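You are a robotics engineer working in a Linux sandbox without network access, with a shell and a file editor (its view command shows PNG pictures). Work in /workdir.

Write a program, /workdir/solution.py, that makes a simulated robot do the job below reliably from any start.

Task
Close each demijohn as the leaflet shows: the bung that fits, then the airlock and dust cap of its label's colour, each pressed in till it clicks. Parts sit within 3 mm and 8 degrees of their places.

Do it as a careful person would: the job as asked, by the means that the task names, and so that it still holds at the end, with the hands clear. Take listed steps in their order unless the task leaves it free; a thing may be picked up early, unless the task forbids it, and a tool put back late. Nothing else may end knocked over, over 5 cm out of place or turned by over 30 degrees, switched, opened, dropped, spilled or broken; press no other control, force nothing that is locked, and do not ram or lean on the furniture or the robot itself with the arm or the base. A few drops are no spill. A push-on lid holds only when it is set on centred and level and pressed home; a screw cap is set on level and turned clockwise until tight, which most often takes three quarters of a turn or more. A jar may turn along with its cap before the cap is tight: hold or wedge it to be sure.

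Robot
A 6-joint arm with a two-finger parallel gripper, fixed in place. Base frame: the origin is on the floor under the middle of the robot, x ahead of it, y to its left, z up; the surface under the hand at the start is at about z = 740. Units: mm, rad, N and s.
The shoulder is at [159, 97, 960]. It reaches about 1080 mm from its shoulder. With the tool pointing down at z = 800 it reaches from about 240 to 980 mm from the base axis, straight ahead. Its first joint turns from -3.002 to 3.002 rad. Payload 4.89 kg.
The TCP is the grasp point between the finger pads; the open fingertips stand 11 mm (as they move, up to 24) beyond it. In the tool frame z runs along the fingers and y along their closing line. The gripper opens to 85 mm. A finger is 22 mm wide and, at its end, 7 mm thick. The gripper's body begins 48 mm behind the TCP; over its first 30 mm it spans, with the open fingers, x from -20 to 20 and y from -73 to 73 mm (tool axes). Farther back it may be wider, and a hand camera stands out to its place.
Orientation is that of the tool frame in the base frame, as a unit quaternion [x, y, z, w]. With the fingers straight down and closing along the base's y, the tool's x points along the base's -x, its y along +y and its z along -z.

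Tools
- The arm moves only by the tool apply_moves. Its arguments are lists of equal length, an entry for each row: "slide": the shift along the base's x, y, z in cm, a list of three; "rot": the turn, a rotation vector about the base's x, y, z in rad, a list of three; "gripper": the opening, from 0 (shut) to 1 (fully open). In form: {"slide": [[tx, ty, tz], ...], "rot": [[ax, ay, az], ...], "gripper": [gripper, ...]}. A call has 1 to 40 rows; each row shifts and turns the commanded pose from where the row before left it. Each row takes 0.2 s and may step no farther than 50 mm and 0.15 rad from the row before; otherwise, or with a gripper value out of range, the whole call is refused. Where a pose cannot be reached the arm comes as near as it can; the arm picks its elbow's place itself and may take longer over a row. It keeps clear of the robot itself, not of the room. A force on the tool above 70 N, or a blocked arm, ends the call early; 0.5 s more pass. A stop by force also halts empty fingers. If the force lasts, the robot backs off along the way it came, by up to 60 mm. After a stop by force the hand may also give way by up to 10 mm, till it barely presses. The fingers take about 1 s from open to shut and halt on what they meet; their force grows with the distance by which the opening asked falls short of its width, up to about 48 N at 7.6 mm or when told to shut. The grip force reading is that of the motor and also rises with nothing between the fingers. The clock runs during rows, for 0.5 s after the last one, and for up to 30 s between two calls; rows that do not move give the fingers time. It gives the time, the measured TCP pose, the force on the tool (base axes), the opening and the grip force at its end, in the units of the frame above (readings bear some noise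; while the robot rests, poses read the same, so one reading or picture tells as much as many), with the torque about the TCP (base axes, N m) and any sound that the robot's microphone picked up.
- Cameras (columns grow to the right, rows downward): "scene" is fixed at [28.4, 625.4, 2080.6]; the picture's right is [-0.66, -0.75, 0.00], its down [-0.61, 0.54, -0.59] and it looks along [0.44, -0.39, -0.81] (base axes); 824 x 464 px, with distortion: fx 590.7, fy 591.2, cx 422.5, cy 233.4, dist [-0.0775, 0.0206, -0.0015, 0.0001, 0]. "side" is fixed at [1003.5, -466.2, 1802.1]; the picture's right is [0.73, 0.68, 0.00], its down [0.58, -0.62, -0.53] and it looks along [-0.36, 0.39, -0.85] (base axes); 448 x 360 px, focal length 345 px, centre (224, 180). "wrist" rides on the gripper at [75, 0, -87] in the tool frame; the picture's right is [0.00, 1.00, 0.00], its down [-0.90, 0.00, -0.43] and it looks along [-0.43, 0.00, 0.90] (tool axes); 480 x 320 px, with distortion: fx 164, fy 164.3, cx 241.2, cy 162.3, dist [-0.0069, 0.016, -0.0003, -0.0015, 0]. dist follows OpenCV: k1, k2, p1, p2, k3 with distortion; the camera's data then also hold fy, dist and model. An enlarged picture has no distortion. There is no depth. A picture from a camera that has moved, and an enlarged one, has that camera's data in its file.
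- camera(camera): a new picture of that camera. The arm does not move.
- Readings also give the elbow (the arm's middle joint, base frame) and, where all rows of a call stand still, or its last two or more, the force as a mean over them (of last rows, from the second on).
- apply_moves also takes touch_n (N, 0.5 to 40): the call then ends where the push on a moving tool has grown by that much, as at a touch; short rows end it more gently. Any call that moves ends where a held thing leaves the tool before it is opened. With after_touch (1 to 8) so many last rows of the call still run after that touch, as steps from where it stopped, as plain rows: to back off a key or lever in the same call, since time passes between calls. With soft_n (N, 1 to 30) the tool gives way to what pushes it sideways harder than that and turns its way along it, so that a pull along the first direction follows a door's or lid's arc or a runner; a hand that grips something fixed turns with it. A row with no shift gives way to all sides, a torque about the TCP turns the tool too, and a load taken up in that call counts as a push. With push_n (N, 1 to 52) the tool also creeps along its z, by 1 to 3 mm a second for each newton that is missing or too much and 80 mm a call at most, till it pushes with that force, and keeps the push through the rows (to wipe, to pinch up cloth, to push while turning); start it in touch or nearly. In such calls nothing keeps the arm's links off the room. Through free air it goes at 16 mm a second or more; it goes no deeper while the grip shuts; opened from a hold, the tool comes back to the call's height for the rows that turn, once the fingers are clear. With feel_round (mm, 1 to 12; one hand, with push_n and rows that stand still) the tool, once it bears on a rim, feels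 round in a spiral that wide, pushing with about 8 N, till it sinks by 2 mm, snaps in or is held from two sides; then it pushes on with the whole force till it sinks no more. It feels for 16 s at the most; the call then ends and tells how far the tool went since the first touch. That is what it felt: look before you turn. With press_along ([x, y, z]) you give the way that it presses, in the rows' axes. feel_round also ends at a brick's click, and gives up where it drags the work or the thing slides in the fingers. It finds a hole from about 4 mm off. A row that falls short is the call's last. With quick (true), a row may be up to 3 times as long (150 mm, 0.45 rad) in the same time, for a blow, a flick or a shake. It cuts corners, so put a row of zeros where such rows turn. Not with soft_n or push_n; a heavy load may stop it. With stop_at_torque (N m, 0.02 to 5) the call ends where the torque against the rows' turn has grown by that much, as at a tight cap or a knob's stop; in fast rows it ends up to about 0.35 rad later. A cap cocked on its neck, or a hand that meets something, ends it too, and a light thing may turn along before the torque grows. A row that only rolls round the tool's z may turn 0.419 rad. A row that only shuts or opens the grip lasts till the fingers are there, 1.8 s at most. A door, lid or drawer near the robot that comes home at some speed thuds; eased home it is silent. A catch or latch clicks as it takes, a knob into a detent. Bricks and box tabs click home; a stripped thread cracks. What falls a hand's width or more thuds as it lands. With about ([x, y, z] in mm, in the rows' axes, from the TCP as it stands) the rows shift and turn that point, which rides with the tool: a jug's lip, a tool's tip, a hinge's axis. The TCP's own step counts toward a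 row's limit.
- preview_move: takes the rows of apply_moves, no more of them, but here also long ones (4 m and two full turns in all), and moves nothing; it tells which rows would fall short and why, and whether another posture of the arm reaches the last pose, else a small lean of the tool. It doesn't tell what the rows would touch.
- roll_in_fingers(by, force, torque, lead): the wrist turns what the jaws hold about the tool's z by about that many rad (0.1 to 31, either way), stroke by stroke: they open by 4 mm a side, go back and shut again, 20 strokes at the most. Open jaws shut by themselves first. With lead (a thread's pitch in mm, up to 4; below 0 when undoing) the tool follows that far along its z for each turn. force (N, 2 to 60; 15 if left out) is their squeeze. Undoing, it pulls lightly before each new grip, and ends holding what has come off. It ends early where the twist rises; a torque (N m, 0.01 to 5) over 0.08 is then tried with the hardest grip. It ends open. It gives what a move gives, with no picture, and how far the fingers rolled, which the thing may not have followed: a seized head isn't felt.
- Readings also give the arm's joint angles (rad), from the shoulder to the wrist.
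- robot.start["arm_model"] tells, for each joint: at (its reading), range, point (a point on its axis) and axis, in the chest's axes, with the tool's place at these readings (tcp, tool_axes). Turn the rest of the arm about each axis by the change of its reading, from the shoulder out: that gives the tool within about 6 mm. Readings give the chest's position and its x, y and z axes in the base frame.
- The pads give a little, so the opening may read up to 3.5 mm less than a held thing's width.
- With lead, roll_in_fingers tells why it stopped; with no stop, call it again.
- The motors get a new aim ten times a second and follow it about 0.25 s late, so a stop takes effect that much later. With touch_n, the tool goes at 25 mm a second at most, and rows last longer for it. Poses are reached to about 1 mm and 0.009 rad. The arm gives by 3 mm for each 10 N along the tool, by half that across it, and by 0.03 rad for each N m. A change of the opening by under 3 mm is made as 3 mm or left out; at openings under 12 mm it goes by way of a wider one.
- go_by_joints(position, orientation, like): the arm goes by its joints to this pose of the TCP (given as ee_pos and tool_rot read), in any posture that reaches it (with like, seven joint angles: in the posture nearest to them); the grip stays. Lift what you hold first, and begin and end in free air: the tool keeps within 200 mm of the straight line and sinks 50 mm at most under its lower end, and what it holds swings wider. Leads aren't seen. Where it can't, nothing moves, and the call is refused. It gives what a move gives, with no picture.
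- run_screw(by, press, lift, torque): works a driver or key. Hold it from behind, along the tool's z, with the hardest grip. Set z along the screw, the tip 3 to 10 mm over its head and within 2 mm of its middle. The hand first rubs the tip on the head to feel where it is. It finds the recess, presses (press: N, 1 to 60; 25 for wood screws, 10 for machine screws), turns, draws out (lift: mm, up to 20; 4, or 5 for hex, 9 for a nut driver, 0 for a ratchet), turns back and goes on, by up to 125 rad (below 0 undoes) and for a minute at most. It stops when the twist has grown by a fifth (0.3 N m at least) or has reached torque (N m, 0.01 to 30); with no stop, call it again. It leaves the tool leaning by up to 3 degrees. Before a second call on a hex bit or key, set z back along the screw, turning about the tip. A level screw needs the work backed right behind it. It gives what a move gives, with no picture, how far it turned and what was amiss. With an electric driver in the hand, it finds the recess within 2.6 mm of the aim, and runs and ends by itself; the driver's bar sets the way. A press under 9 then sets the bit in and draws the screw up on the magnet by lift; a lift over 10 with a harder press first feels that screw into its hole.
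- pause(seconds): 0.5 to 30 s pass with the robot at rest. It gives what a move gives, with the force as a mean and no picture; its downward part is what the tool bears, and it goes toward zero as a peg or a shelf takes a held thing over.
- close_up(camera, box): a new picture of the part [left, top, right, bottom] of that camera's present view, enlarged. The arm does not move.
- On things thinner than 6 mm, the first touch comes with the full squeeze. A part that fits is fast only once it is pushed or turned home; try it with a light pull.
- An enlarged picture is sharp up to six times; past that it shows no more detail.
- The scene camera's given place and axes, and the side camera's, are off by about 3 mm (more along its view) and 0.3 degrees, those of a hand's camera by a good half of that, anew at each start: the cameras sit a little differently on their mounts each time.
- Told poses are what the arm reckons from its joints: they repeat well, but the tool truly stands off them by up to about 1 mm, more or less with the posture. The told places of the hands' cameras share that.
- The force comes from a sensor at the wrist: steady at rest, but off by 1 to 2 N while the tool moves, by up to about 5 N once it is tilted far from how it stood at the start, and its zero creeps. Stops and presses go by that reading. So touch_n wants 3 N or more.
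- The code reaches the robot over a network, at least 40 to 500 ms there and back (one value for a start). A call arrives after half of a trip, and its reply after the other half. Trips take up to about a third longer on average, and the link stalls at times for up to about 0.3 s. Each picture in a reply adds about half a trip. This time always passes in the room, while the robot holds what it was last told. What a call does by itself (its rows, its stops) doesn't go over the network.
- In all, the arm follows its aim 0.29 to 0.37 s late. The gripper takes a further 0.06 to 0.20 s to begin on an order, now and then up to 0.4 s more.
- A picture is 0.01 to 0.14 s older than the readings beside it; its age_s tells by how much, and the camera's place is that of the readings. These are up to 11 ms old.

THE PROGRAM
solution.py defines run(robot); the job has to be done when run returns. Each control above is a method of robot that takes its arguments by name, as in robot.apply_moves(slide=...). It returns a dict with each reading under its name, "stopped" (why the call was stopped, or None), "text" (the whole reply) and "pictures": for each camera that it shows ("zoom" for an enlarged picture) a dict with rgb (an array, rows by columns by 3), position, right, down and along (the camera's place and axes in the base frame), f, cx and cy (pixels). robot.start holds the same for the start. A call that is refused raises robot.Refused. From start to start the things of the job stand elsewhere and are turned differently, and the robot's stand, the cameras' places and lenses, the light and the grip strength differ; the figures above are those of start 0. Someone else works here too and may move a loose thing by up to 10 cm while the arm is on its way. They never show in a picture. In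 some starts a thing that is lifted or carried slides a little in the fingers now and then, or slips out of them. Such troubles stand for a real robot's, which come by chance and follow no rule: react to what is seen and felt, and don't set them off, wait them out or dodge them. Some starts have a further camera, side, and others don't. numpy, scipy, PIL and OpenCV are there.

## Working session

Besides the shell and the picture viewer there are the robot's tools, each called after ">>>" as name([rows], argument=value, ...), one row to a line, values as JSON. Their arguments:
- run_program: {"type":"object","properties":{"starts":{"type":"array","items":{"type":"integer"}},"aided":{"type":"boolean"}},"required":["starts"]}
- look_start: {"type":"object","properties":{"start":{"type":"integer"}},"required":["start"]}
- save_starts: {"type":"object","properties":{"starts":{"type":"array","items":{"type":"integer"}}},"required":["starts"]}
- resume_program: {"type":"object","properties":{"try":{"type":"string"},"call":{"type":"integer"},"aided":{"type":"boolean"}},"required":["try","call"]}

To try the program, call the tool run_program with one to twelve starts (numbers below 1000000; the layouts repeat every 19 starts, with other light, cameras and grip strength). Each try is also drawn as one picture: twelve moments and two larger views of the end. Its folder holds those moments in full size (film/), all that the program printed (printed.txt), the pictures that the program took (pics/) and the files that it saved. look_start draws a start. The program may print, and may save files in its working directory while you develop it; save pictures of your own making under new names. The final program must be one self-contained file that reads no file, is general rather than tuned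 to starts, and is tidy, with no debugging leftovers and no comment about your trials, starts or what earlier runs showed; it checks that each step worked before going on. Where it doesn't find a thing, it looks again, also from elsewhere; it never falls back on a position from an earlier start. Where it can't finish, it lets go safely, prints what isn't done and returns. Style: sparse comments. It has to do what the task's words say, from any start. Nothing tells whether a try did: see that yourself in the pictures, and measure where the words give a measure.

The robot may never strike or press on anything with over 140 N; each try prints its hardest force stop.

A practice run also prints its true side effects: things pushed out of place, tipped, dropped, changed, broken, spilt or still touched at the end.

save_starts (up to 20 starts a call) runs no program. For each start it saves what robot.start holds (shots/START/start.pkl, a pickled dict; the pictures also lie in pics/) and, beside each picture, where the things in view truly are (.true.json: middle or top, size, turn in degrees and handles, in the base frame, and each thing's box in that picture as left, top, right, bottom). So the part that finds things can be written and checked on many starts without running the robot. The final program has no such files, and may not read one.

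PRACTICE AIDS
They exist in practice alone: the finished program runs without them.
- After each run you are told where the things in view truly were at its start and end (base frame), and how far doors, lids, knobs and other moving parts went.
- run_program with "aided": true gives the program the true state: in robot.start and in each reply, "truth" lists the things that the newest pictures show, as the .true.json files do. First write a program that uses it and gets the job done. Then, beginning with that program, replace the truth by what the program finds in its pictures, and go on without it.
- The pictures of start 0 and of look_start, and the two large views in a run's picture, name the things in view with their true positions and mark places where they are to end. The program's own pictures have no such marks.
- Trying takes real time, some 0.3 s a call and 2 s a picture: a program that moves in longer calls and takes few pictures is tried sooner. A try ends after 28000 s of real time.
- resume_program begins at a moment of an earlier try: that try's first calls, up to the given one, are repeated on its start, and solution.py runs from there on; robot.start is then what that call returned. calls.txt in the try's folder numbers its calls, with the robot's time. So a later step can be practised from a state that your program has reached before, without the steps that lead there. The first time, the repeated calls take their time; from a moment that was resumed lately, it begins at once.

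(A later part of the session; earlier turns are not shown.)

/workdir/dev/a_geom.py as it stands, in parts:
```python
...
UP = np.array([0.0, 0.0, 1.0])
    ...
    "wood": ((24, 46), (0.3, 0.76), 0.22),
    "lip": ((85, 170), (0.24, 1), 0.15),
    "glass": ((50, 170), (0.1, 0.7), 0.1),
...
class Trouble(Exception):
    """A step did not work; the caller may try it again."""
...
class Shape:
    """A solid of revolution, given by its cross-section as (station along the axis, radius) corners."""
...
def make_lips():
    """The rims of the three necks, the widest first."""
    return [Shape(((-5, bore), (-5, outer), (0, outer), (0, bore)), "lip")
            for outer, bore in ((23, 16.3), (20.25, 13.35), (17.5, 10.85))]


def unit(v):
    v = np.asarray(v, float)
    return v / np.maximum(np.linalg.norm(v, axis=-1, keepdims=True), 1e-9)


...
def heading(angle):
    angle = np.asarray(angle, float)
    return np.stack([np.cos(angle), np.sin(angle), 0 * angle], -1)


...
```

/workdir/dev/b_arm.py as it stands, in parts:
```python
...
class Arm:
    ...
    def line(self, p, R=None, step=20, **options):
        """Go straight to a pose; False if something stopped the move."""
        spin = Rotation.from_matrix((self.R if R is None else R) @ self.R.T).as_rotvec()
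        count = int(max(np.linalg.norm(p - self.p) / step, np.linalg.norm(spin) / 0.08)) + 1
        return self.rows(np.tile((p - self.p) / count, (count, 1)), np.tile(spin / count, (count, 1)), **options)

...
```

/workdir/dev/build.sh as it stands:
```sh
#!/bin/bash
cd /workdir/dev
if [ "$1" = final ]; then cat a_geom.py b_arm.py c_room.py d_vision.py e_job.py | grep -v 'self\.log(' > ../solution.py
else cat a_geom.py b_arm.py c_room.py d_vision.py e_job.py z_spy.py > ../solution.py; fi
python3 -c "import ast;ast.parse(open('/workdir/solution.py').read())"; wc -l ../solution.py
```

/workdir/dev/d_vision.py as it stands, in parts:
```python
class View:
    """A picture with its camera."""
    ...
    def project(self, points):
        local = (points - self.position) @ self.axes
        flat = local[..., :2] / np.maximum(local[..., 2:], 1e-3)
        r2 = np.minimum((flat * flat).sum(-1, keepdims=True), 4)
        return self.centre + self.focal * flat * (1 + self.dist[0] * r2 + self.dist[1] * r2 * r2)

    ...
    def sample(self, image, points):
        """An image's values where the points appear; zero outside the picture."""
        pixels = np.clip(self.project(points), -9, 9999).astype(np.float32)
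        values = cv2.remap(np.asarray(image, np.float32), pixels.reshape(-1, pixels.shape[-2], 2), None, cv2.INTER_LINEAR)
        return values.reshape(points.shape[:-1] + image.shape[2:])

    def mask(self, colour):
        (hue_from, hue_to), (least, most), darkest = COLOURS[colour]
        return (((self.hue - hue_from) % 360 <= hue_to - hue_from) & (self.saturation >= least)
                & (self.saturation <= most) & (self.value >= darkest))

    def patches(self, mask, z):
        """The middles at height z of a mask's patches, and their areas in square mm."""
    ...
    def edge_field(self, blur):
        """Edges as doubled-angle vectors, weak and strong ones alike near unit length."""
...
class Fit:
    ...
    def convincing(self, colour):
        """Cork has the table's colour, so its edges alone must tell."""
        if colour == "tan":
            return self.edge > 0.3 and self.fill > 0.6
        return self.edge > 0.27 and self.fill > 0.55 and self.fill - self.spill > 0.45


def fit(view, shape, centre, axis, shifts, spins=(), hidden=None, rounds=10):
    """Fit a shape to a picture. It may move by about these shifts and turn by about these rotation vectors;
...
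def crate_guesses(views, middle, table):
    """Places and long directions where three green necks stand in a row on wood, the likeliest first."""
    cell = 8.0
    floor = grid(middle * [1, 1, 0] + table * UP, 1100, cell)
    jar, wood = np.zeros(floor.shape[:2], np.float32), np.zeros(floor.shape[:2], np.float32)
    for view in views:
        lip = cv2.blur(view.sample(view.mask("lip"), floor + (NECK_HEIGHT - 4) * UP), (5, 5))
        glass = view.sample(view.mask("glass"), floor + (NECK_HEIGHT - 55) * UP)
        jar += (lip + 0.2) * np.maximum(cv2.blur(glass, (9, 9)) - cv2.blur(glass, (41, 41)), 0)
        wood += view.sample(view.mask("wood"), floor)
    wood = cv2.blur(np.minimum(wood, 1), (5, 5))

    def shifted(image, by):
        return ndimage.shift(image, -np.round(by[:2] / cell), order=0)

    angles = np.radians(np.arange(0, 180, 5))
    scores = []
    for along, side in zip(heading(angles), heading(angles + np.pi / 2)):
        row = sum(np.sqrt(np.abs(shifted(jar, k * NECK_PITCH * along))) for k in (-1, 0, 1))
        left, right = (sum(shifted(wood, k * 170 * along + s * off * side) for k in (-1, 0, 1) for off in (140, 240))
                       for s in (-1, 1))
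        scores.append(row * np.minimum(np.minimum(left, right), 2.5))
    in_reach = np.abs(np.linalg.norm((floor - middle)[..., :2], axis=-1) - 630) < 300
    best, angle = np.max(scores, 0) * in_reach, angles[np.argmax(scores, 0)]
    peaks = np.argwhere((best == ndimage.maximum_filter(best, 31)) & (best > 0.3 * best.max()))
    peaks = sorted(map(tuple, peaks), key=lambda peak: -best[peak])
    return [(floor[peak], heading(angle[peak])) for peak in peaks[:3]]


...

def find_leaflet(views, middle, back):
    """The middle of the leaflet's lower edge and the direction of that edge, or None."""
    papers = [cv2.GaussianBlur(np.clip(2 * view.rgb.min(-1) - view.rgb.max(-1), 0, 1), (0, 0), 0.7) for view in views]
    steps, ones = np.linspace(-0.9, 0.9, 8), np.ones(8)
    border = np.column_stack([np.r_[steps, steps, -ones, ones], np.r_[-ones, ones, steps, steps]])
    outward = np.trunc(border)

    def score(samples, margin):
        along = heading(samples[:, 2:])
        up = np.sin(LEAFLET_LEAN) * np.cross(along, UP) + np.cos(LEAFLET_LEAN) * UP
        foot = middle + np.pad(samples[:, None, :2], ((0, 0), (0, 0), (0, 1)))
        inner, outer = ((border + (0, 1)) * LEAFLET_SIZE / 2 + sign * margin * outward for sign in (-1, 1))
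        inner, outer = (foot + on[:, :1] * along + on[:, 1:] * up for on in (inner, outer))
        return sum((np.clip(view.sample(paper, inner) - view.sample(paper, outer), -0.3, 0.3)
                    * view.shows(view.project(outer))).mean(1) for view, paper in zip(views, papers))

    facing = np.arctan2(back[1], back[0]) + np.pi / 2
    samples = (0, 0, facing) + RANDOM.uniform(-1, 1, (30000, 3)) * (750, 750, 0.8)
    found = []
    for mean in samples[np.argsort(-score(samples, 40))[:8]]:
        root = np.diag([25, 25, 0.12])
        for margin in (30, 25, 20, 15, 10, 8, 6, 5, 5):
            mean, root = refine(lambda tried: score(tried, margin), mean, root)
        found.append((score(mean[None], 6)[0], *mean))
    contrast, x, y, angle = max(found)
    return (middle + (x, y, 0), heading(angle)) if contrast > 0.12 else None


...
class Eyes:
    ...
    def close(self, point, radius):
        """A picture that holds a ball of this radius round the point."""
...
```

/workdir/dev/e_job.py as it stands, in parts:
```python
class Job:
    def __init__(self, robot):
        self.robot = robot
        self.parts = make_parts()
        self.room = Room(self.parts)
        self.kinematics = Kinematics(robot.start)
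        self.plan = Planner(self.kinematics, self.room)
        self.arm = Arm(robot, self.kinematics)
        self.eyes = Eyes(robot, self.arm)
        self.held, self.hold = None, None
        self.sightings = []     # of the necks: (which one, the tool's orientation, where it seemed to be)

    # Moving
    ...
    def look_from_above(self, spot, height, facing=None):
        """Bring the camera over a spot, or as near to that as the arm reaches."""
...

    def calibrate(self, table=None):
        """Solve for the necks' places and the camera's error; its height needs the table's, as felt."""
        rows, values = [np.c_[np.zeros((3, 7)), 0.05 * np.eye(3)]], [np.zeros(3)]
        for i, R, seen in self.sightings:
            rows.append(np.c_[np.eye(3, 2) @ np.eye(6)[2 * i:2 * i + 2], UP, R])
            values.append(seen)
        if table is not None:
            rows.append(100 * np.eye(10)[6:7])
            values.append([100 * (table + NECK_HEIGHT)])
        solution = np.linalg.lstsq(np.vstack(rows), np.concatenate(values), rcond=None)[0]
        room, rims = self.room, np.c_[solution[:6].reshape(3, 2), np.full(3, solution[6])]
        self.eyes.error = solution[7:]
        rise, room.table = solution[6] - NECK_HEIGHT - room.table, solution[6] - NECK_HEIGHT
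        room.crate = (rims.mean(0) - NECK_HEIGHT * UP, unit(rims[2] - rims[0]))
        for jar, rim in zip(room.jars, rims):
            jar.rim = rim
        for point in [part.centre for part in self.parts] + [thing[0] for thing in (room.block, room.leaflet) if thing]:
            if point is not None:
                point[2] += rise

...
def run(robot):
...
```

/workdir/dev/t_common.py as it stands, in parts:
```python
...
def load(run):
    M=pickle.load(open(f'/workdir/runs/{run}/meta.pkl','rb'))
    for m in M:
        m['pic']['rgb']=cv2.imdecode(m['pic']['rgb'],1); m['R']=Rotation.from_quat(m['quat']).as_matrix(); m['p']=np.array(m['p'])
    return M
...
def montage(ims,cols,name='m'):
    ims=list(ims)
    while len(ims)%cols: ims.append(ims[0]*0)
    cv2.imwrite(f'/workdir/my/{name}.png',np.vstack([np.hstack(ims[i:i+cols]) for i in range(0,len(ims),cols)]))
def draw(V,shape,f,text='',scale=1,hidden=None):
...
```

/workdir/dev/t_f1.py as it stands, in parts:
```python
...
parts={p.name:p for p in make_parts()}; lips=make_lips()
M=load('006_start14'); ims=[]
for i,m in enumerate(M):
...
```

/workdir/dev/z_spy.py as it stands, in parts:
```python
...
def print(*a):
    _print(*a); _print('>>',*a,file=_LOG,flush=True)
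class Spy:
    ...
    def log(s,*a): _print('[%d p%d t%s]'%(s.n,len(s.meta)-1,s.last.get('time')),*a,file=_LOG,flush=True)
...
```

View /workdir/my/m.png

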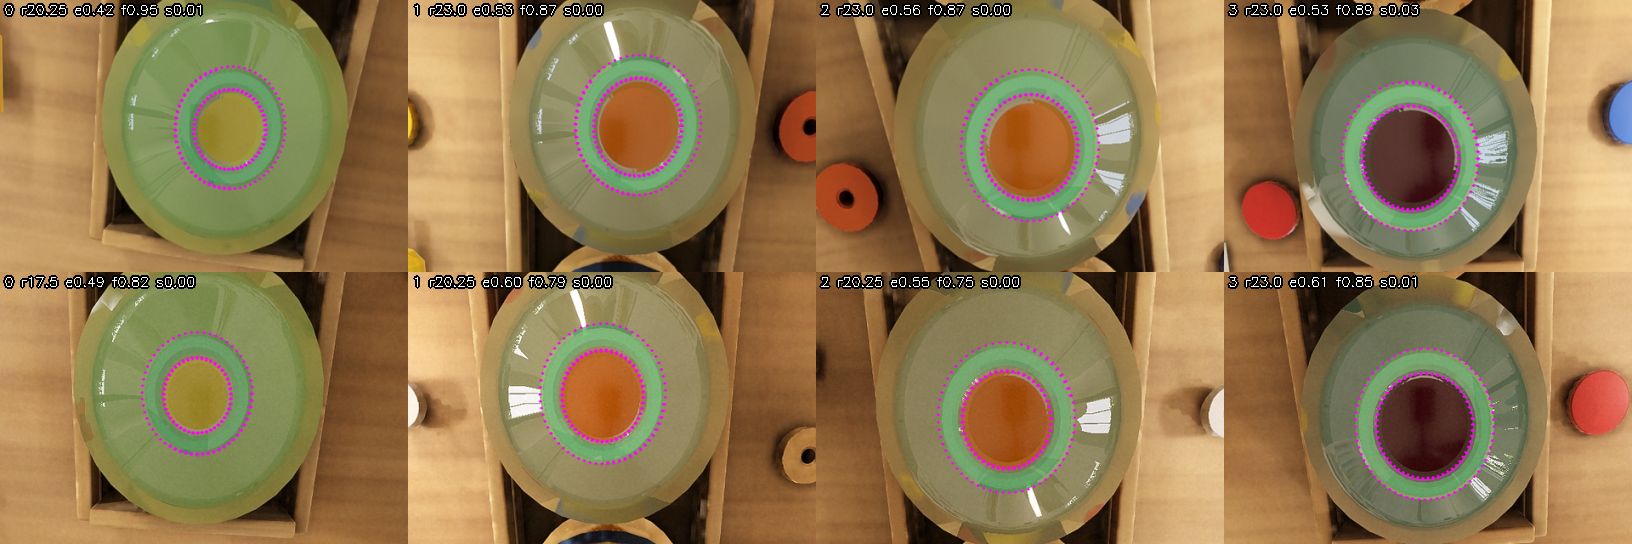

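```bash
cd /workdir/dev; cat > t_n2.py <<'E'
from t_common import *
lips=make_lips(); ims=[]
M=load('006_start14'); N=load('008_start14'); u=heading(np.radians(45)); o=np.array([456.,-597,936]); d=np.array([-2.5,1.2,4.5])
rows=[]
for k,(L,picks) in enumerate(zip(lips,([M[0],N[3],M[10]],[N[1],N[2],M[13]],[M[2],N[0],M[16]]))):
    heat=[]; row=[]
    S,Rr=np.meshgrid(np.arange(3,-14,-.1),np.arange(8,26,.1),indexing='ij')
    for m in picks:
        V=View(m['pic']); V.position-=m['R']@d
        f=fit(V,L,o+(1-k)*125*u,UP,np.diag([2,2,.01])); c=f.centre; print(k,c-o-(1-k)*125*u)
        E=V.edge_field(1.0); H=np.zeros((2,)+S.shape); e=unit((V.position-c)*[1,1,0]); b=np.arctan2(e[1],e[0])
        for a in np.arange(72)*np.pi/36:
            P=c+S[...,None]*UP+Rr[...,None]*heading(a+b); run=unit(V.project(P+.1*heading(a+b+np.pi/2))-V.project(P)); n=np.stack([run[...,1]**2-run[...,0]**2,-2*run[...,0]*run[...,1]],-1)
            H[int(np.cos(a)<0)]+=(V.sample(E,P)*n).sum(-1)/36
        heat.append(H)
    px=V.project(c); crop=cv2.getRectSubPix((V.rgb[...,::-1]*255).astype(np.uint8),(260,246),tuple(px))
    tiles=[cv2.resize(crop,(540,510),interpolation=cv2.INTER_CUBIC)]
    for side in (0,1):
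        im=np.dstack([heat[0][side]/2+heat[1][side]/2,heat[2][side],heat[2][side]]); im=cv2.resize((np.clip(im,0,1)*255).astype(np.uint8),(540,510))
        for r in range(8,26,2): cv2.putText(im,str(r),((r-8)*30,505),0,.4,(255,255,255)); cv2.line(im,((r-8)*30,0),((r-8)*30,510),(70,70,70))
        for s in range(2,-14,-2): cv2.putText(im,str(s),(2,(3-s)*30),0,.4,(255,255,255)); cv2.line(im,(0,(3-s)*30),(540,(3-s)*30),(70,70,70))
        tiles.append(im)
    ims+=tiles
montage(ims,3)
E
python3 t_n2.py
```

```text
0 [ 1.32 -0.96 -0.  ]
0 [ 1.33 -1.14 -0.  ]
0 [ 0.96 -0.48 -0.  ]
1 [ 1.29 -0.37 -0.  ]
1 [ 1.09 -0.84  0.  ]
1 [ 0.8  -0.01  0.  ]
2 [ 1.25 -1.35  0.  ]
2 [ 1.21 -0.76  0.  ]
2 [ 0.63 -0.41 -0.  ]
```

View /workdir/my/m.png

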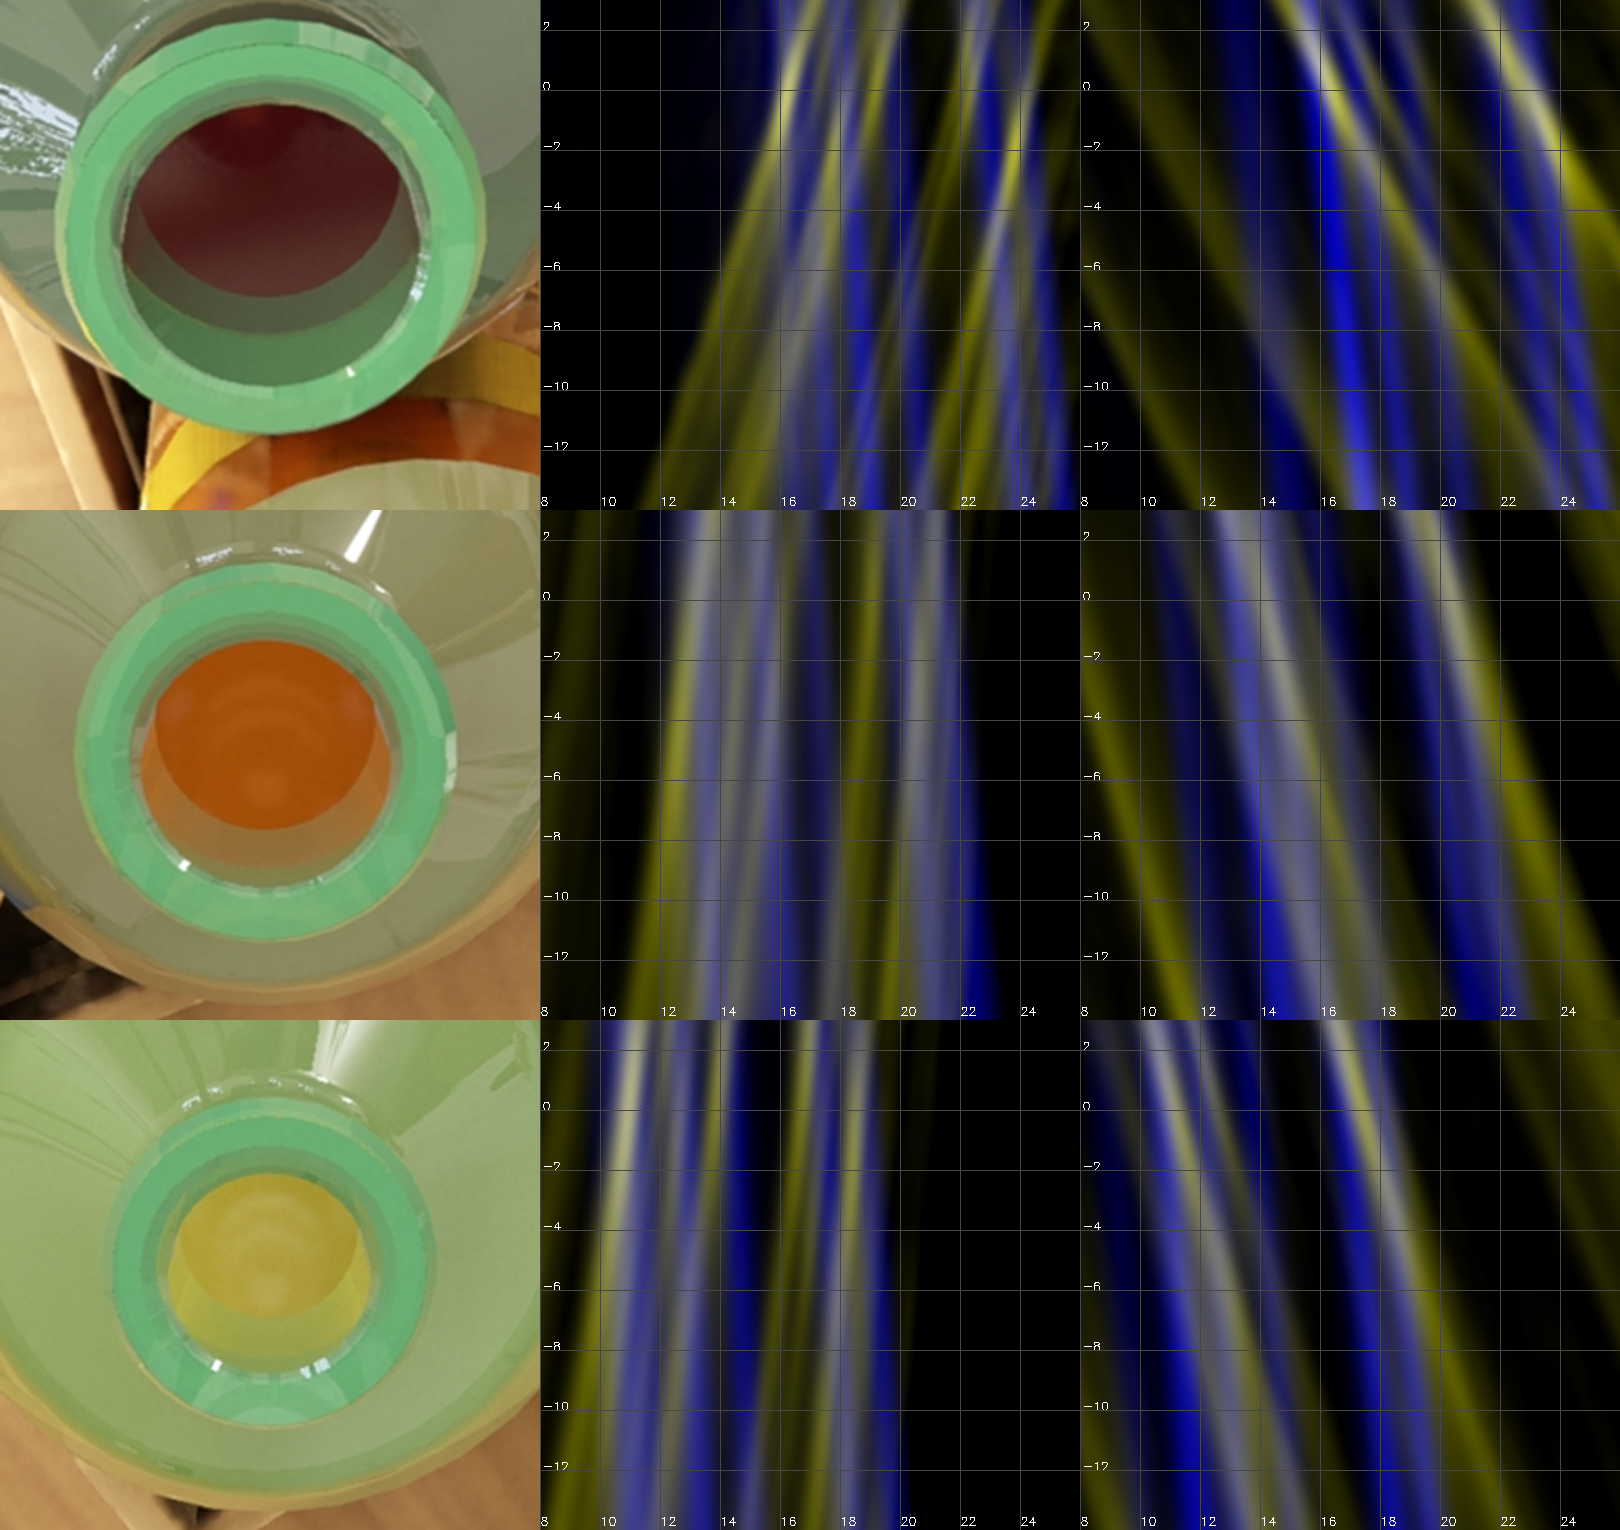

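```bash
cd /workdir/dev; python3 - <<'E'
s=open('a_geom.py').read()
a=s.index('    return [Shape(((-5, bore)'); b=s.index('def unit(v)')
s=s[:a]+'''    return [Shape(((-2.5, bore), (-2.5, bore + 7.4), (0, bore + 6.1), (0, bore + 2)), "lip") for bore in (16.3, 13.5, 10.9)]


'''+s[b:]
s=s.replace('"lip": ((85, 170)','"green": ((85, 170)')
open('a_geom.py','w').write(s)
s=open('d_vision.py').read()
s=s.replace('lip = cv2.blur(view.sample(view.mask("lip")','lip = cv2.blur(view.sample(view.mask("green")')
s=s.replace('''    def mask(self, colour):
''','''    def mask(self, colour):
        if colour == "lip":     # the deepest green in a close picture of a neck
            red, green, _ = cv2.split(cv2.GaussianBlur(self.rgb, (0, 0), 1))
            return green - red > max(0.6 * np.percentile(green - red, 98.5), 0.06)
''')
open('d_vision.py','w').write(s)
s=open('e_job.py').read()
a=s.index('        self.sightings = []\n        for i, side'); b=s.index('    def calibrate')
s=s[:a]+'''        looks = []
        for i, side in ((0, 1), (1, 1), (1, -1), (2, -1)):
            jar = room.jars[i]
            self.look_from_above(jar.rim, 190, side * along)
            fits = fit_lips(self.eyes.close(jar.rim, 45), lips, jar.rim)
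            if not any(found.convincing("lip") for found in fits):
                raise Trouble("no neck is there")
            jar.rim[:2] = max(fits, key=lambda found: found.score).centre[:2]
            looks.append((i, self.arm.R, fits))

        def mismatch(order):
            """A lip of the wrong size fits only at another height than its neighbours."""
            chosen = [fits[order[i]] for i, _, fits in looks]
            return np.ptp([found.centre[2] for found in chosen]) + 20 * sum(not found.convincing("lip") for found in chosen)

        order = min(itertools.permutations(range(3)), key=mismatch)
        if mismatch(order) > 10:
            raise Trouble("the necks' sizes aren't clear")
        for jar, k in zip(room.jars, order):
            jar.lip = lips[k]
        self.sightings = [(i, R, fits[order[i]].centre) for i, R, fits in looks]
        self.calibrate()

'''+s[b:]
open('e_job.py','w').write(s)
s=open('d_vision.py').read()
s=s.replace('def find_leaflet(','''def fit_lips(view, lips, guess):
    """The best fit of each size of lip to a picture of a neck from above."""
    rings = ndimage.binary_fill_holes(ndimage.binary_closing(view.mask("lip"), iterations=2))
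    spots = [spot for spot, area in view.patches(rings, guess[2]) if 500 < area < 2500][:2] or [guess]
    return [max((fit(view, lip, spot + rise * UP, UP, np.diag([3, 3, 3])) for spot in spots for rise in (-4, 4)),
                key=lambda found: found.score) for lip in lips]


def find_leaflet(''')
open('d_vision.py','w').write(s)
E
cat > t_n1.py <<'E'
from t_common import *
lips=make_lips(); ims=[]
for run in sys.argv[1:]:
  M=load(run)
  for i,m in enumerate(M[:4]):
    V=View(m['pic']); mid,al=m['tag'][1:]; g=mid+(-1,0,0,1)[i]*125*al+196*UP
    fs=fit_lips(V,lips,g)
    print(run,i,[(round(f.edge,2),round(f.fill,2),round(f.spill,2),round(f.centre[2],1).item()) for f in fs])
    k=int(np.argmin([abs(f.centre[2]-936) for f in fs])); im=draw(V,lips[k],fs[k],f'{i}',.85); mk=cv2.resize(V.mask('lip').astype(np.uint8)*255,(136,91)); im[-91:,:136]=mk[...,None]; ims.append(im)
montage(ims,4)
E
python3 t_n1.py 008_start14 008_start16
```

```text
008_start14 0 [(0.11, 0.27, 0.13, 929.3), (0.32, 0.78, 0.0, 916.1), (0.45, 0.79, 0.0, 932.6)]
008_start14 1 [(0.38, 0.73, 0.01, 915.7), (0.49, 0.72, 0.0, 931.9), (0.46, 0.71, 0.01, 952.8)]
008_start14 2 [(0.39, 0.76, 0.0, 913.9), (0.46, 0.78, 0.0, 932.7), (0.54, 0.64, 0.0, 954.6)]
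008_start14 3 [(0.47, 0.84, 0.0, 931.7), (0.45, 0.67, 0.03, 949.3), (0.28, 0.35, 0.21, 946.4)]
008_start16 0 [(0.12, 0.3, 0.14, 924.8), (0.34, 0.8, 0.0, 913.9), (0.43, 0.78, 0.01, 935.6)]
008_start16 1 [(0.4, 0.8, 0.0, 917.1), (0.49, 0.74, 0.0, 935.8), (0.53, 0.65, 0.0, 959.7)]
008_start16 2 [(0.38, 0.77, 0.0, 915.7), (0.44, 0.71, 0.0, 935.6), (0.5, 0.69, 0.0, 957.1)]
008_start16 3 [(0.49, 0.74, 0.0, 934.9), (0.42, 0.65, 0.02, 952.3), (0.21, 0.38, 0.2, 945.2)]
```

View /workdir/my/m.png

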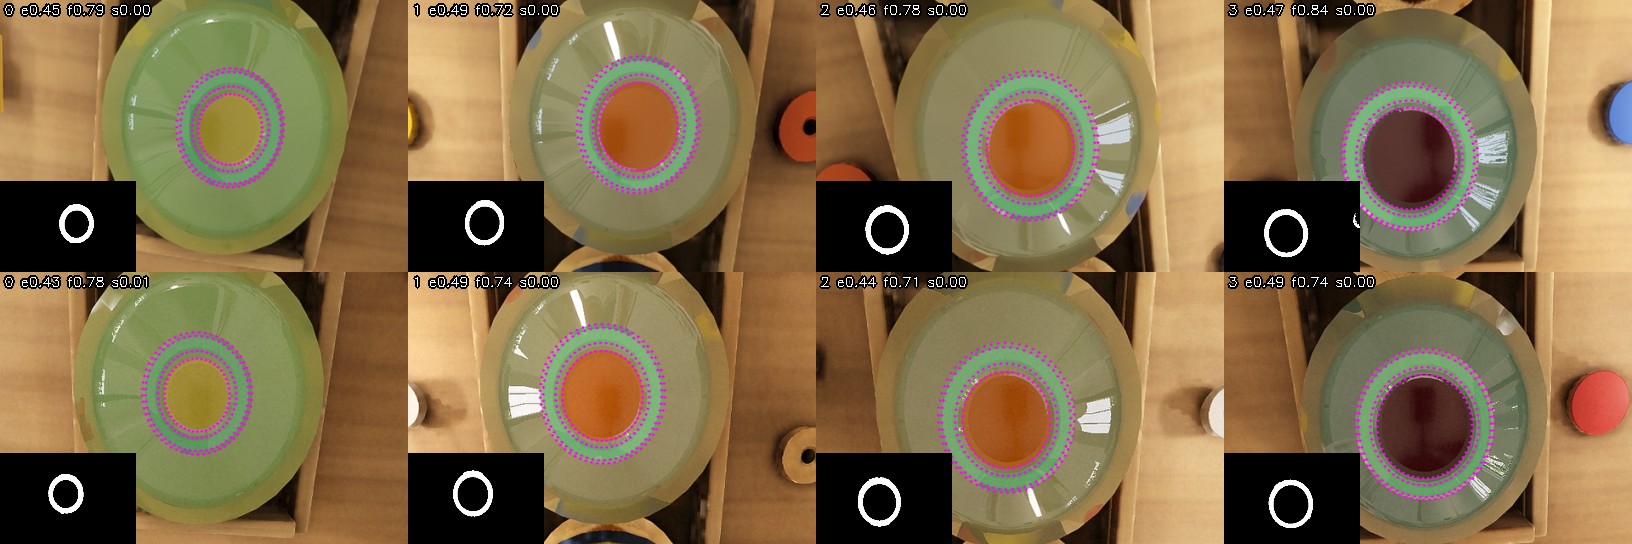

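```bash
cd /workdir/dev; ./build.sh
```

```text
1439 ../solution.py
```

>>> run_program(starts=[14,16], aided=true)

```text
start 14: the program ran to its end; ended at 567 s after 257 calls; force stops 0; side effects: none; picture: runs/009_start14/film.png
truly, at the start (base frame, mm): rubber bung middle [544.0, -672.0, 755.0], turned -20.0 degrees; cork bung middle [672.0, -353.0, 755.0], turned -142.0 degrees; silicone bung middle [596.0, -225.0, 755.0], turned 50.0 degrees; red airlock middle [469.0, -903.0, 756.0], turned 162.0 degrees; yellow airlock middle [275.0, -557.0, 756.0], turned -45.0 degrees; blue airlock middle [150.0, -849.0, 756.0], turned -134.0 degrees; red dust cap middle [646.0, -559.0, 747.0], turned -126.0 degrees; yellow dust cap middle [345.0, -485.0, 747.0], turned -47.0 degrees; blue dust cap middle [433.0, -422.0, 747.0], turned -3.0 degrees
truly, at the end (base frame, mm): rubber bung middle [545.0, -509.0, 936.0], turned 120.0 degrees; cork bung middle [456.0, -597.0, 936.0], turned 177.0 degrees; silicone bung middle [368.0, -686.0, 936.0], turned 12.0 degrees; red airlock middle [75.0, -537.0, 756.0], turned -178.0 degrees; yellow airlock middle [456.0, -597.0, 966.0], turned 19.0 degrees; blue airlock middle [368.0, -686.0, 966.0], turned 10.0 degrees; red dust cap middle [598.0, -97.0, 747.0], turned 104.0 degrees; yellow dust cap middle [456.0, -597.0, 999.0], turned -37.0 degrees; blue dust cap middle [368.0, -686.0, 999.0], turned -13.0 degrees; demijohn carrier middle [456.0, -597.0, 838.0], turned -135.0 degrees
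red airlock: the arm fell short of its aim
red airlock: the arm fell short of its aim
red airlock: the arm fell short of its aim
red airlock: the arm fell short of its aim
red airlock: the arm fell short of its aim
red airlock: the arm fell short of its aim
red airlock: the arm fell short of its aim
red airlock: the arm fell short of its aim
not done: red airlock, red dust cap
calls 257 pics 50 cpu 62

start 16: the program ran to its end; ended at 807 s after 358 calls; force stops 0; side effects: none; picture: runs/009_start16/film.png
truly, at the start (base frame, mm): rubber bung middle [646.0, 450.0, 755.0], turned -18.0 degrees; cork bung middle [827.0, -33.0, 755.0], turned 13.0 degrees; silicone bung middle [563.0, -1.0, 755.0], turned 138.0 degrees; red airlock middle [517.0, -167.0, 756.0], turned 19.0 degrees; yellow airlock middle [509.0, -271.0, 756.0], turned -115.0 degrees; blue airlock middle [629.0, -382.0, 756.0], turned 56.0 degrees; red dust cap middle [580.0, 124.0, 747.0], turned 145.0 degrees; yellow dust cap middle [863.0, 112.0, 747.0], turned 13.0 degrees; blue dust cap middle [485.0, 277.0, 747.0], turned -102.0 degrees; demijohn carrier middle [695.0, 0.0, 838.0], turned -90.0 degrees; airlock block middle [665.0, -310.0, 752.0], turned -90.0 degrees
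truly, at the end (base frame, mm): rubber bung middle [695.0, 125.0, 936.0], turned -47.0 degrees; cork bung middle [695.0, 0.0, 936.0], turned 73.0 degrees; silicone bung middle [695.0, -125.0, 936.0], turned 138.0 degrees; red airlock middle [695.0, 125.0, 966.0], turned 89.0 degrees; yellow airlock middle [695.0, 0.0, 966.0], turned 77.0 degrees; blue airlock middle [695.0, -125.0, 966.0], turned 137.0 degrees; red dust cap middle [695.0, 125.0, 999.0], turned 145.0 degrees; yellow dust cap middle [695.0, 0.0, 999.0], turned 41.0 degrees; blue dust cap middle [695.0, -125.0, 999.0], turned -152.0 degrees; demijohn carrier middle [695.0, 0.0, 838.0], turned -90.0 degrees
cork bung: the cork bung can't be grasped where it lies
yellow airlock: the fingers did not get hold of the yellow airlock
all three demijohns are closed
calls 358 pics 88 cpu 106
```

```bash
cd /workdir; cut -c1-230 runs/009_start14/log.txt
```

```text
[8 p3 t23.2] calibrated [-2.1  1.1 -0. ] table 736.1 crate [ 456.9 -598.   736.1] pitch [125.2 125.2]
[8 p3 t23.2] necks [array([ 368. , -688.9,  932.4]), array([ 456.3, -600.3,  931.4]), array([ 458.1, -595.8,  932.9]), array([ 546.3, -507.3,  931.9])] [18.3, 20.9, 23.700000000000003]
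[11 p5 t29.1] accept cork bung e0.63 f0.95 s1.00 [ 671.9 -353.2  751. ] [0. 0. 1.] ERR [-0.1 -0.2 -4. ] 0.0deg
[12 p6 t29.1] reject silicone bung e0.26 f0.96 s0.39 [ 342.  -107.8  750.2] [ 0.6  0.8 -0. ] ERR [-254.   117.2   -4.8] 90.1deg
[13 p7 t29.1] accept silicone bung e0.69 f0.88 s0.00 [ 595.9 -224.9  751.7] [0. 0. 1.] ERR [-0.1  0.1 -3.3] 0.0deg
[16 p9 t39.8] reject red airlock e0.19 f0.79 s0.02 [ 652.2 -558.9  771. ] [ 0.  0. -1.] ERR [183.2 344.1  15. ] 90.0deg
[16 p9 t39.8] accept red dust cap e0.54 f0.88 s0.00 [ 646.8 -559.6  744.5] [0. 0. 1.] ERR [ 0.8 -0.6 -2.5] 0.0deg
[19 p11 t47.1] accept rubber bung e0.64 f1.00 s0.04 [ 544.8 -673.6  751.7] [0. 0. 1.] ERR [ 0.8 -1.6 -3.3] 0.0deg
[20 p12 t47.1] accept red airlock e0.55 f0.77 s0.00 [ 469.5 -904.4  751.9] [0.3 1.  0. ] ERR [ 0.5 -1.4 -4.1] 0.2deg
[23 p14 t54.9] accept yellow airlock e0.44 f0.93 s0.00 [ 275.8 -558.7  752. ] [-0.7 -0.7  0. ] ERR [ 0.8 -1.7 -4. ] 0.1deg
[24 p15 t54.9] accept yellow dust cap e0.56 f0.98 s0.01 [ 344.8 -487.1  744.6] [0. 0. 1.] ERR [-0.2 -2.1 -2.4] 0.0deg
[25 p16 t54.9] reject blue airlock e0.24 f0.90 s0.01 [ 430.8 -422.1  771.4] [ 0.  0. -1.] ERR [280.8 426.9  15.4] 90.0deg
[25 p16 t54.9] accept blue dust cap e0.68 f0.93 s0.00 [ 432.8 -423.5  744.1] [0. 0. 1.] ERR [-0.2 -1.5 -2.9] 0.0deg
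[28 p18 t67.0] accept blue airlock e0.52 f0.91 s0.00 [ 148.9 -850.8  751.2] [-0.7  0.7  0. ] ERR [-1.1 -1.8 -4.8] 0.6deg
[32 p21 t73.7] survey ['blue', 'yellow', 'red'] block (array([ 215.4, -797.4,  736.1]), array([-0.7,  0.7,  0. ])) leaflet (array([ 846.1, -437.9,  736.1]), array([0.8, 0.6, 0. ])) missing []
[34 p22 t83.6] bare [  76.9 -538.   736.1] True
[39 p22 t93.6] calibrated [-2.1  1.1  4.4] table 740.6 crate [ 456.9 -598.   740.6] pitch [125.2 125.2]
[39 p22 t93.6] fetching red airlock
[42 p23 t102.8] accept red airlock e0.60 f0.80 s0.00 [ 469.5 -902.9  756. ] [0.3 1.  0. ] ERR [0.5 0.1 0. ] 0.1deg
[46 p23 t111.4] picked red airlock straight False hold [-14.    0.   20.1] [ 1.  -0.  -0.3] gap 31.6 63.7
[46 p23 t111.4] put down red airlock
[48 p24 t118.1] hold red airlock ['e0.56 f0.74 s0.00', 'e0.57 f0.83 s0.01'] moved [-0.9 -0.4  1. ] turned 0.3 gap 31.6 63.2 ERR [-0.1 -1.3 -0.5] 0.3deg
[52 p24 t126.6] fetching red dust cap
[56 p25 t139.7] accept red dust cap e0.55 f0.89 s0.00 [ 646.4 -560.1  748.6] [0. 0. 1.] ERR [ 0.4 -1.1  1.6] 0.0deg
[60 p25 t148.2] picked red dust cap straight False hold [ 0.9 -0.  19.9] [-0.3  0.  -1. ] gap 38.0 36.1
[60 p25 t148.2] put down red dust cap
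[62 p26 t155.0] hold red dust cap ['e0.53 f0.91 s0.00', 'e0.54 f0.91 s0.00'] moved [-0.6 -0.7  1.3] turned 0.0 gap 38.0 36.1 ERR [-0.4 -0.6  1.2] 0.1deg
[69 p27 t170.2] accept silicone bung e0.60 f0.89 s0.00 [ 595.7 -224.7  756.6] [0. 0. 1.] ERR [-0.3  0.3  1.6] 0.0deg
[73 p27 t178.6] picked silicone bung straight True hold [ 0.5 -0.  17.9] [ 0.  0. -1.] gap 26.4 15.4
[75 p28 t186.9] hold silicone bung ['e0.30 f0.87 s0.00', 'e0.41 f0.92 s0.00', 'e0.41 f0.90 s0.00', 'e0.41 f0.89 s0.00', 'e0.34 f0.94 s0.13', 'e0.18 f0.87 s0.02'] moved [-1.  -0.1  2.5] turned 1.9 gap 26.4 15.0 ERR [ 0.7 -0.1 -0.3]
[77 p29 t191.2] hold silicone bung ['e0.41 f0.87 s0.00', 'e0.41 f0.85 s0.00', 'e0.41 f0.88 s0.00', 'e0.41 f0.85 s0.00', 'e0.35 f0.93 s0.08', 'e0.20 f0.90 s0.08'] moved [ 0.  -0.1 -0.4] turned 0.0 gap 26.4 15.8 ERR [ 0.1 -0.8  0.2]
[78 p30 t191.2] mouth off [-0.   0.1  0.3]
[78 p30 t191.2] mouth e0.42 f0.84 s0.01 
[82 p30 t201.1] depth silicone bung 12.0 [-0.6  2.3 12.5]
[89 p30 t214.4] touch top [0.1 0.1 1.7] [0.2 1.6 1.2]
[96 p30 t224.1] HEARD snap STOP None gap 13.3 at [367.9, -686.0, 975.2] F [-0.9, 8.7, 43.2]
[96 p30 t224.1] pressed [ 367.9 -686.   975.2] [-1.4  8.6 43.9] True
[96 p30 t224.1] top at [-0.4  0.5  0.3]
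[101 p31 t236.5] accept cork bung e0.46 f0.95 s1.00 [ 672.2 -353.6  754.9] [0. 0. 1.] ERR [ 0.2 -0.6 -0.1] 0.0deg
[105 p31 t244.8] picked cork bung straight True hold [ 0.3 -0.  17.8] [-0.  0. -1.] gap 33.6 24.5
[107 p32 t251.7] hold cork bung ['e0.33 f0.97 s0.84', 'e0.46 f0.98 s0.92', 'e0.12 f0.96 s0.63', 'e0.12 f0.96 s0.90', 'e0.08 f0.98 s0.58', 'e0.06 f0.98 s0.98'] moved [ 0.7 -0.4 -0.8] turned 2.2 gap 33.6 24.0 ERR [0.4 0.3 0.9] 2.3de
[109 p33 t256.3] hold cork bung ['e0.46 f0.96 s0.93', 'e0.46 f0.96 s0.95'] moved [ 0.1 -0.1 -0. ] turned 0.0 gap 33.6 24.3 ERR [0.3 0.6 1.3] 1.9deg
[110 p34 t256.3] mouth off [-0.4  0.2  0.5]
[110 p34 t256.3] mouth e0.47 f0.73 s0.01 
[113 p34 t263.0] depth cork bung 4.5 [-0.6  1.  -1.1]
[119 p34 t274.7] touch top [-0.3  0.   1.7] [-0.6  1.5  1. ]
[124 p34 t281.6] HEARD snap STOP None gap 13.3 at [456.8, -597.9, 975.3] F [-2.1, 6.5, 30.5]
[124 p34 t281.6] pressed [ 456.8 -597.9  975.3] [-2.4  7.  31. ] True
[124 p34 t281.6] top at [-0.1  0.   0.4]
[129 p35 t294.4] accept rubber bung e0.51 f0.97 s0.02 [ 545.9 -672.8  756.4] [0. 0. 1.] ERR [ 1.9 -0.8  1.4] 0.0deg
[133 p35 t303.0] picked rubber bung straight True hold [ 2.7 -0.  19.8] [-0.3  0.  -1. ] gap 36.0 10.2
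[135 p36 t309.9] hold rubber bung ['e0.35 f1.00 s0.00', 'e0.39 f0.99 s0.00', 'e0.27 f0.98 s0.00', 'e0.39 f0.98 s0.01', 'e0.16 f0.97 s0.02', 'e0.13 f0.99 s0.13'] moved [-0.9 -0.4  2.1] turned 0.0 gap 36.0 11.2 ERR [ 0.7 -0.3 -0.1] 
[136 p37 t309.9] mouth off [-0.5  0.2  0.2]
[136 p37 t309.9] mouth e0.45 f0.77 s0.01 
[139 p37 t319.0] depth rubber bung 12.6 [-0.1  3.3 11.1]
[146 p37 t333.0] touch top [-0.1 -0.4  1.7] [-0.9  1.   1.2]
[151 p37 t339.9] HEARD snap STOP None gap 13.6 at [545.2, -509.9, 975.3] F [-4.0, 3.3, 32.2]
[151 p37 t339.9] pressed [ 545.2 -509.9  975.3] [-3.8  3.3 32. ] True
[151 p37 t339.9] top at [-0.3 -0.4  0.4]
[157 p38 t355.5] accept blue airlock e0.63 f0.87 s0.00 [ 149.9 -849.8  755.6] [-0.7  0.7  0. ] ERR [-0.1 -0.8 -0.4] 0.5deg
[161 p38 t364.1] picked blue airlock straight True hold [13.2 -0.  23.1] [-0.9 -0.  -0.5] gap 31.9 63.5
[163 p39 t371.8] hold blue airlock ['e0.46 f0.99 s0.01', 'e0.46 f0.95 s0.00'] moved [-1.  -0.2  0.8] turned 0.0 gap 31.9 63.7 ERR [ 0.3 -1.1  0.7] 0.2deg
[164 p40 t371.8] mouth off [-0.4  2.3  2. ]
[164 p40 t371.8] mouth e0.55 f0.96 s0.32 ERR [-0.1  1.8  1.6] 0.0deg
[167 p40 t379.9] depth blue airlock 19.8 [ 4.4 -4.9 10.7]
[172 p40 t386.8] HEARD snap STOP None gap 31.9 at [365.7, -670.9, 988.9] F [4.1, -6.2, 41.2]
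[172 p40 t386.8] pressed [ 365.7 -670.9  988.9] [ 4.3 -6.  40.9] True
[177 p41 t401.5] accept yellow airlock e0.51 f0.81 s0.00 [ 275.5 -557.4  755.8] [-0.7 -0.7  0. ] ERR [ 0.5 -0.4 -0.2] 0.6deg
[181 p41 t410.1] picked yellow airlock straight True hold [13.9 -0.  20.3] [-0.9  0.  -0.4] gap 31.9 63.9
[183 p42 t418.5] hold yellow airlock ['e0.41 f0.89 s0.00', 'e0.41 f0.85 s0.00', 'e0.42 f0.89 s0.00', 'e0.41 f0.86 s0.00', 'e0.30 f0.87 s0.01', 'e0.39 f0.85 s0.00'] moved [-0.7 -0.5  1.6] turned 0.0 gap 31.9 64.1 ERR [ 1.  -1.2  0.
[184 p43 t418.5] mouth off [-0.4  0.7  1.2]
[184 p43 t418.5] mouth e0.49 f0.99 s0.14 ERR [ 0.5 -0.2  0.8] 0.0deg
[190 p43 t431.3] depth yellow airlock 19.0 [ 3.7 -1.4 13.4]
[193 p43 t435.4] HEARD snap STOP None gap 31.9 at [452.1, -584.3, 987.6] F [5.2, -1.8, 31.5]
[193 p43 t435.4] pressed [ 452.1 -584.3  987.6] [ 5.4 -1.8 31.1] True
>> red airlock: the arm fell short of its aim
>> red airlock: the arm fell short of its aim
>> red airlock: the arm fell short of its aim
>> red airlock: the arm fell short of its aim
>> red airlock: the arm fell short of its aim
>> red airlock: the arm fell short of its aim
>> red airlock: the arm fell short of its aim
>> red airlock: the arm fell short of its aim
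[208 p44 t468.0] accept blue dust cap e0.64 f0.92 s0.00 [ 433.  -421.7  748.9] [0. 0. 1.] ERR [0.  0.3 1.9] 0.0deg
[212 p44 t476.3] picked blue dust cap straight True hold [ 0.5 -0.  17.7] [-0. -0. -1.] gap 37.7 29.7
[214 p45 t483.2] hold blue dust cap ['e0.55 f0.98 s0.00', 'e0.58 f0.97 s0.00'] moved [-0.5 -0.6  0.8] turned 0.0 gap 37.7 30.8 ERR [-0.2 -0.5  1.1] 0.1deg
[215 p46 t483.2] mouth off [-0.1 -0.5 -0.1]
[215 p46 t483.2] mouth e0.72 f0.52 s0.00 ERR [ 0.2 -1.  -0.5] 0.0deg
[218 p46 t490.4] depth blue dust cap 6.1 [-0.4  1.9 11.2]
[225 p46 t503.8] touch top [ 0.4 -0.   1.7] [0.  1.3 1.4]
[228 p46 t507.9] HEARD snap STOP None gap 13.6 at [368.1, -686.4, 1030.3] F [-0.3, 2.5, 17.0]
[228 p46 t507.9] pressed [ 368.1 -686.4 1030.3] [-0.4  2.5 17.1] True
[228 p46 t507.9] top at [-0.2  0.1  0.4]
[233 p47 t519.4] accept yellow dust cap e0.60 f0.97 s0.00 [ 344.6 -485.3  749. ] [0. 0. 1.] ERR [-0.4 -0.3  2. ] 0.0deg
[237 p47 t527.9] picked yellow dust cap straight True hold [ 0.5 -0.  16.7] [-0. -0. -1.] gap 37.7 31.6
[239 p48 t534.5] hold yellow dust cap ['e0.51 f0.92 s0.01', 'e0.52 f0.91 s0.00'] moved [-0.2 -0.5  0.8] turned 0.0 gap 37.7 30.7 ERR [-0.4  0.1  1.5] 0.1deg
[240 p49 t534.5] mouth off [-0.3 -0.3  0.4]
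[240 p49 t534.5] mouth e0.66 f0.81 s0.01 ERR [ 0.6 -1.2 -0. ] 0.0deg
[243 p49 t541.5] depth yellow dust cap 6.2 [-0.6  2.9 11.1]
[250 p49 t555.0] touch top [ 0.  -0.3  1.9] [-0.1  0.8  0.9]
[253 p49 t559.1] HEARD snap STOP None gap 13.3 at [456.7, -597.8, 1030.3] F [-1.2, 3.8, 17.5]
[253 p49 t559.1] pressed [ 456.7 -597.8 1030.3] [-1.3  3.8 17.5] True
[253 p49 t559.1] top at [-0.2  0.1  0.4]
>> not done: red airlock, red dust cap
>> calls 257 pics 50 cpu 62
```

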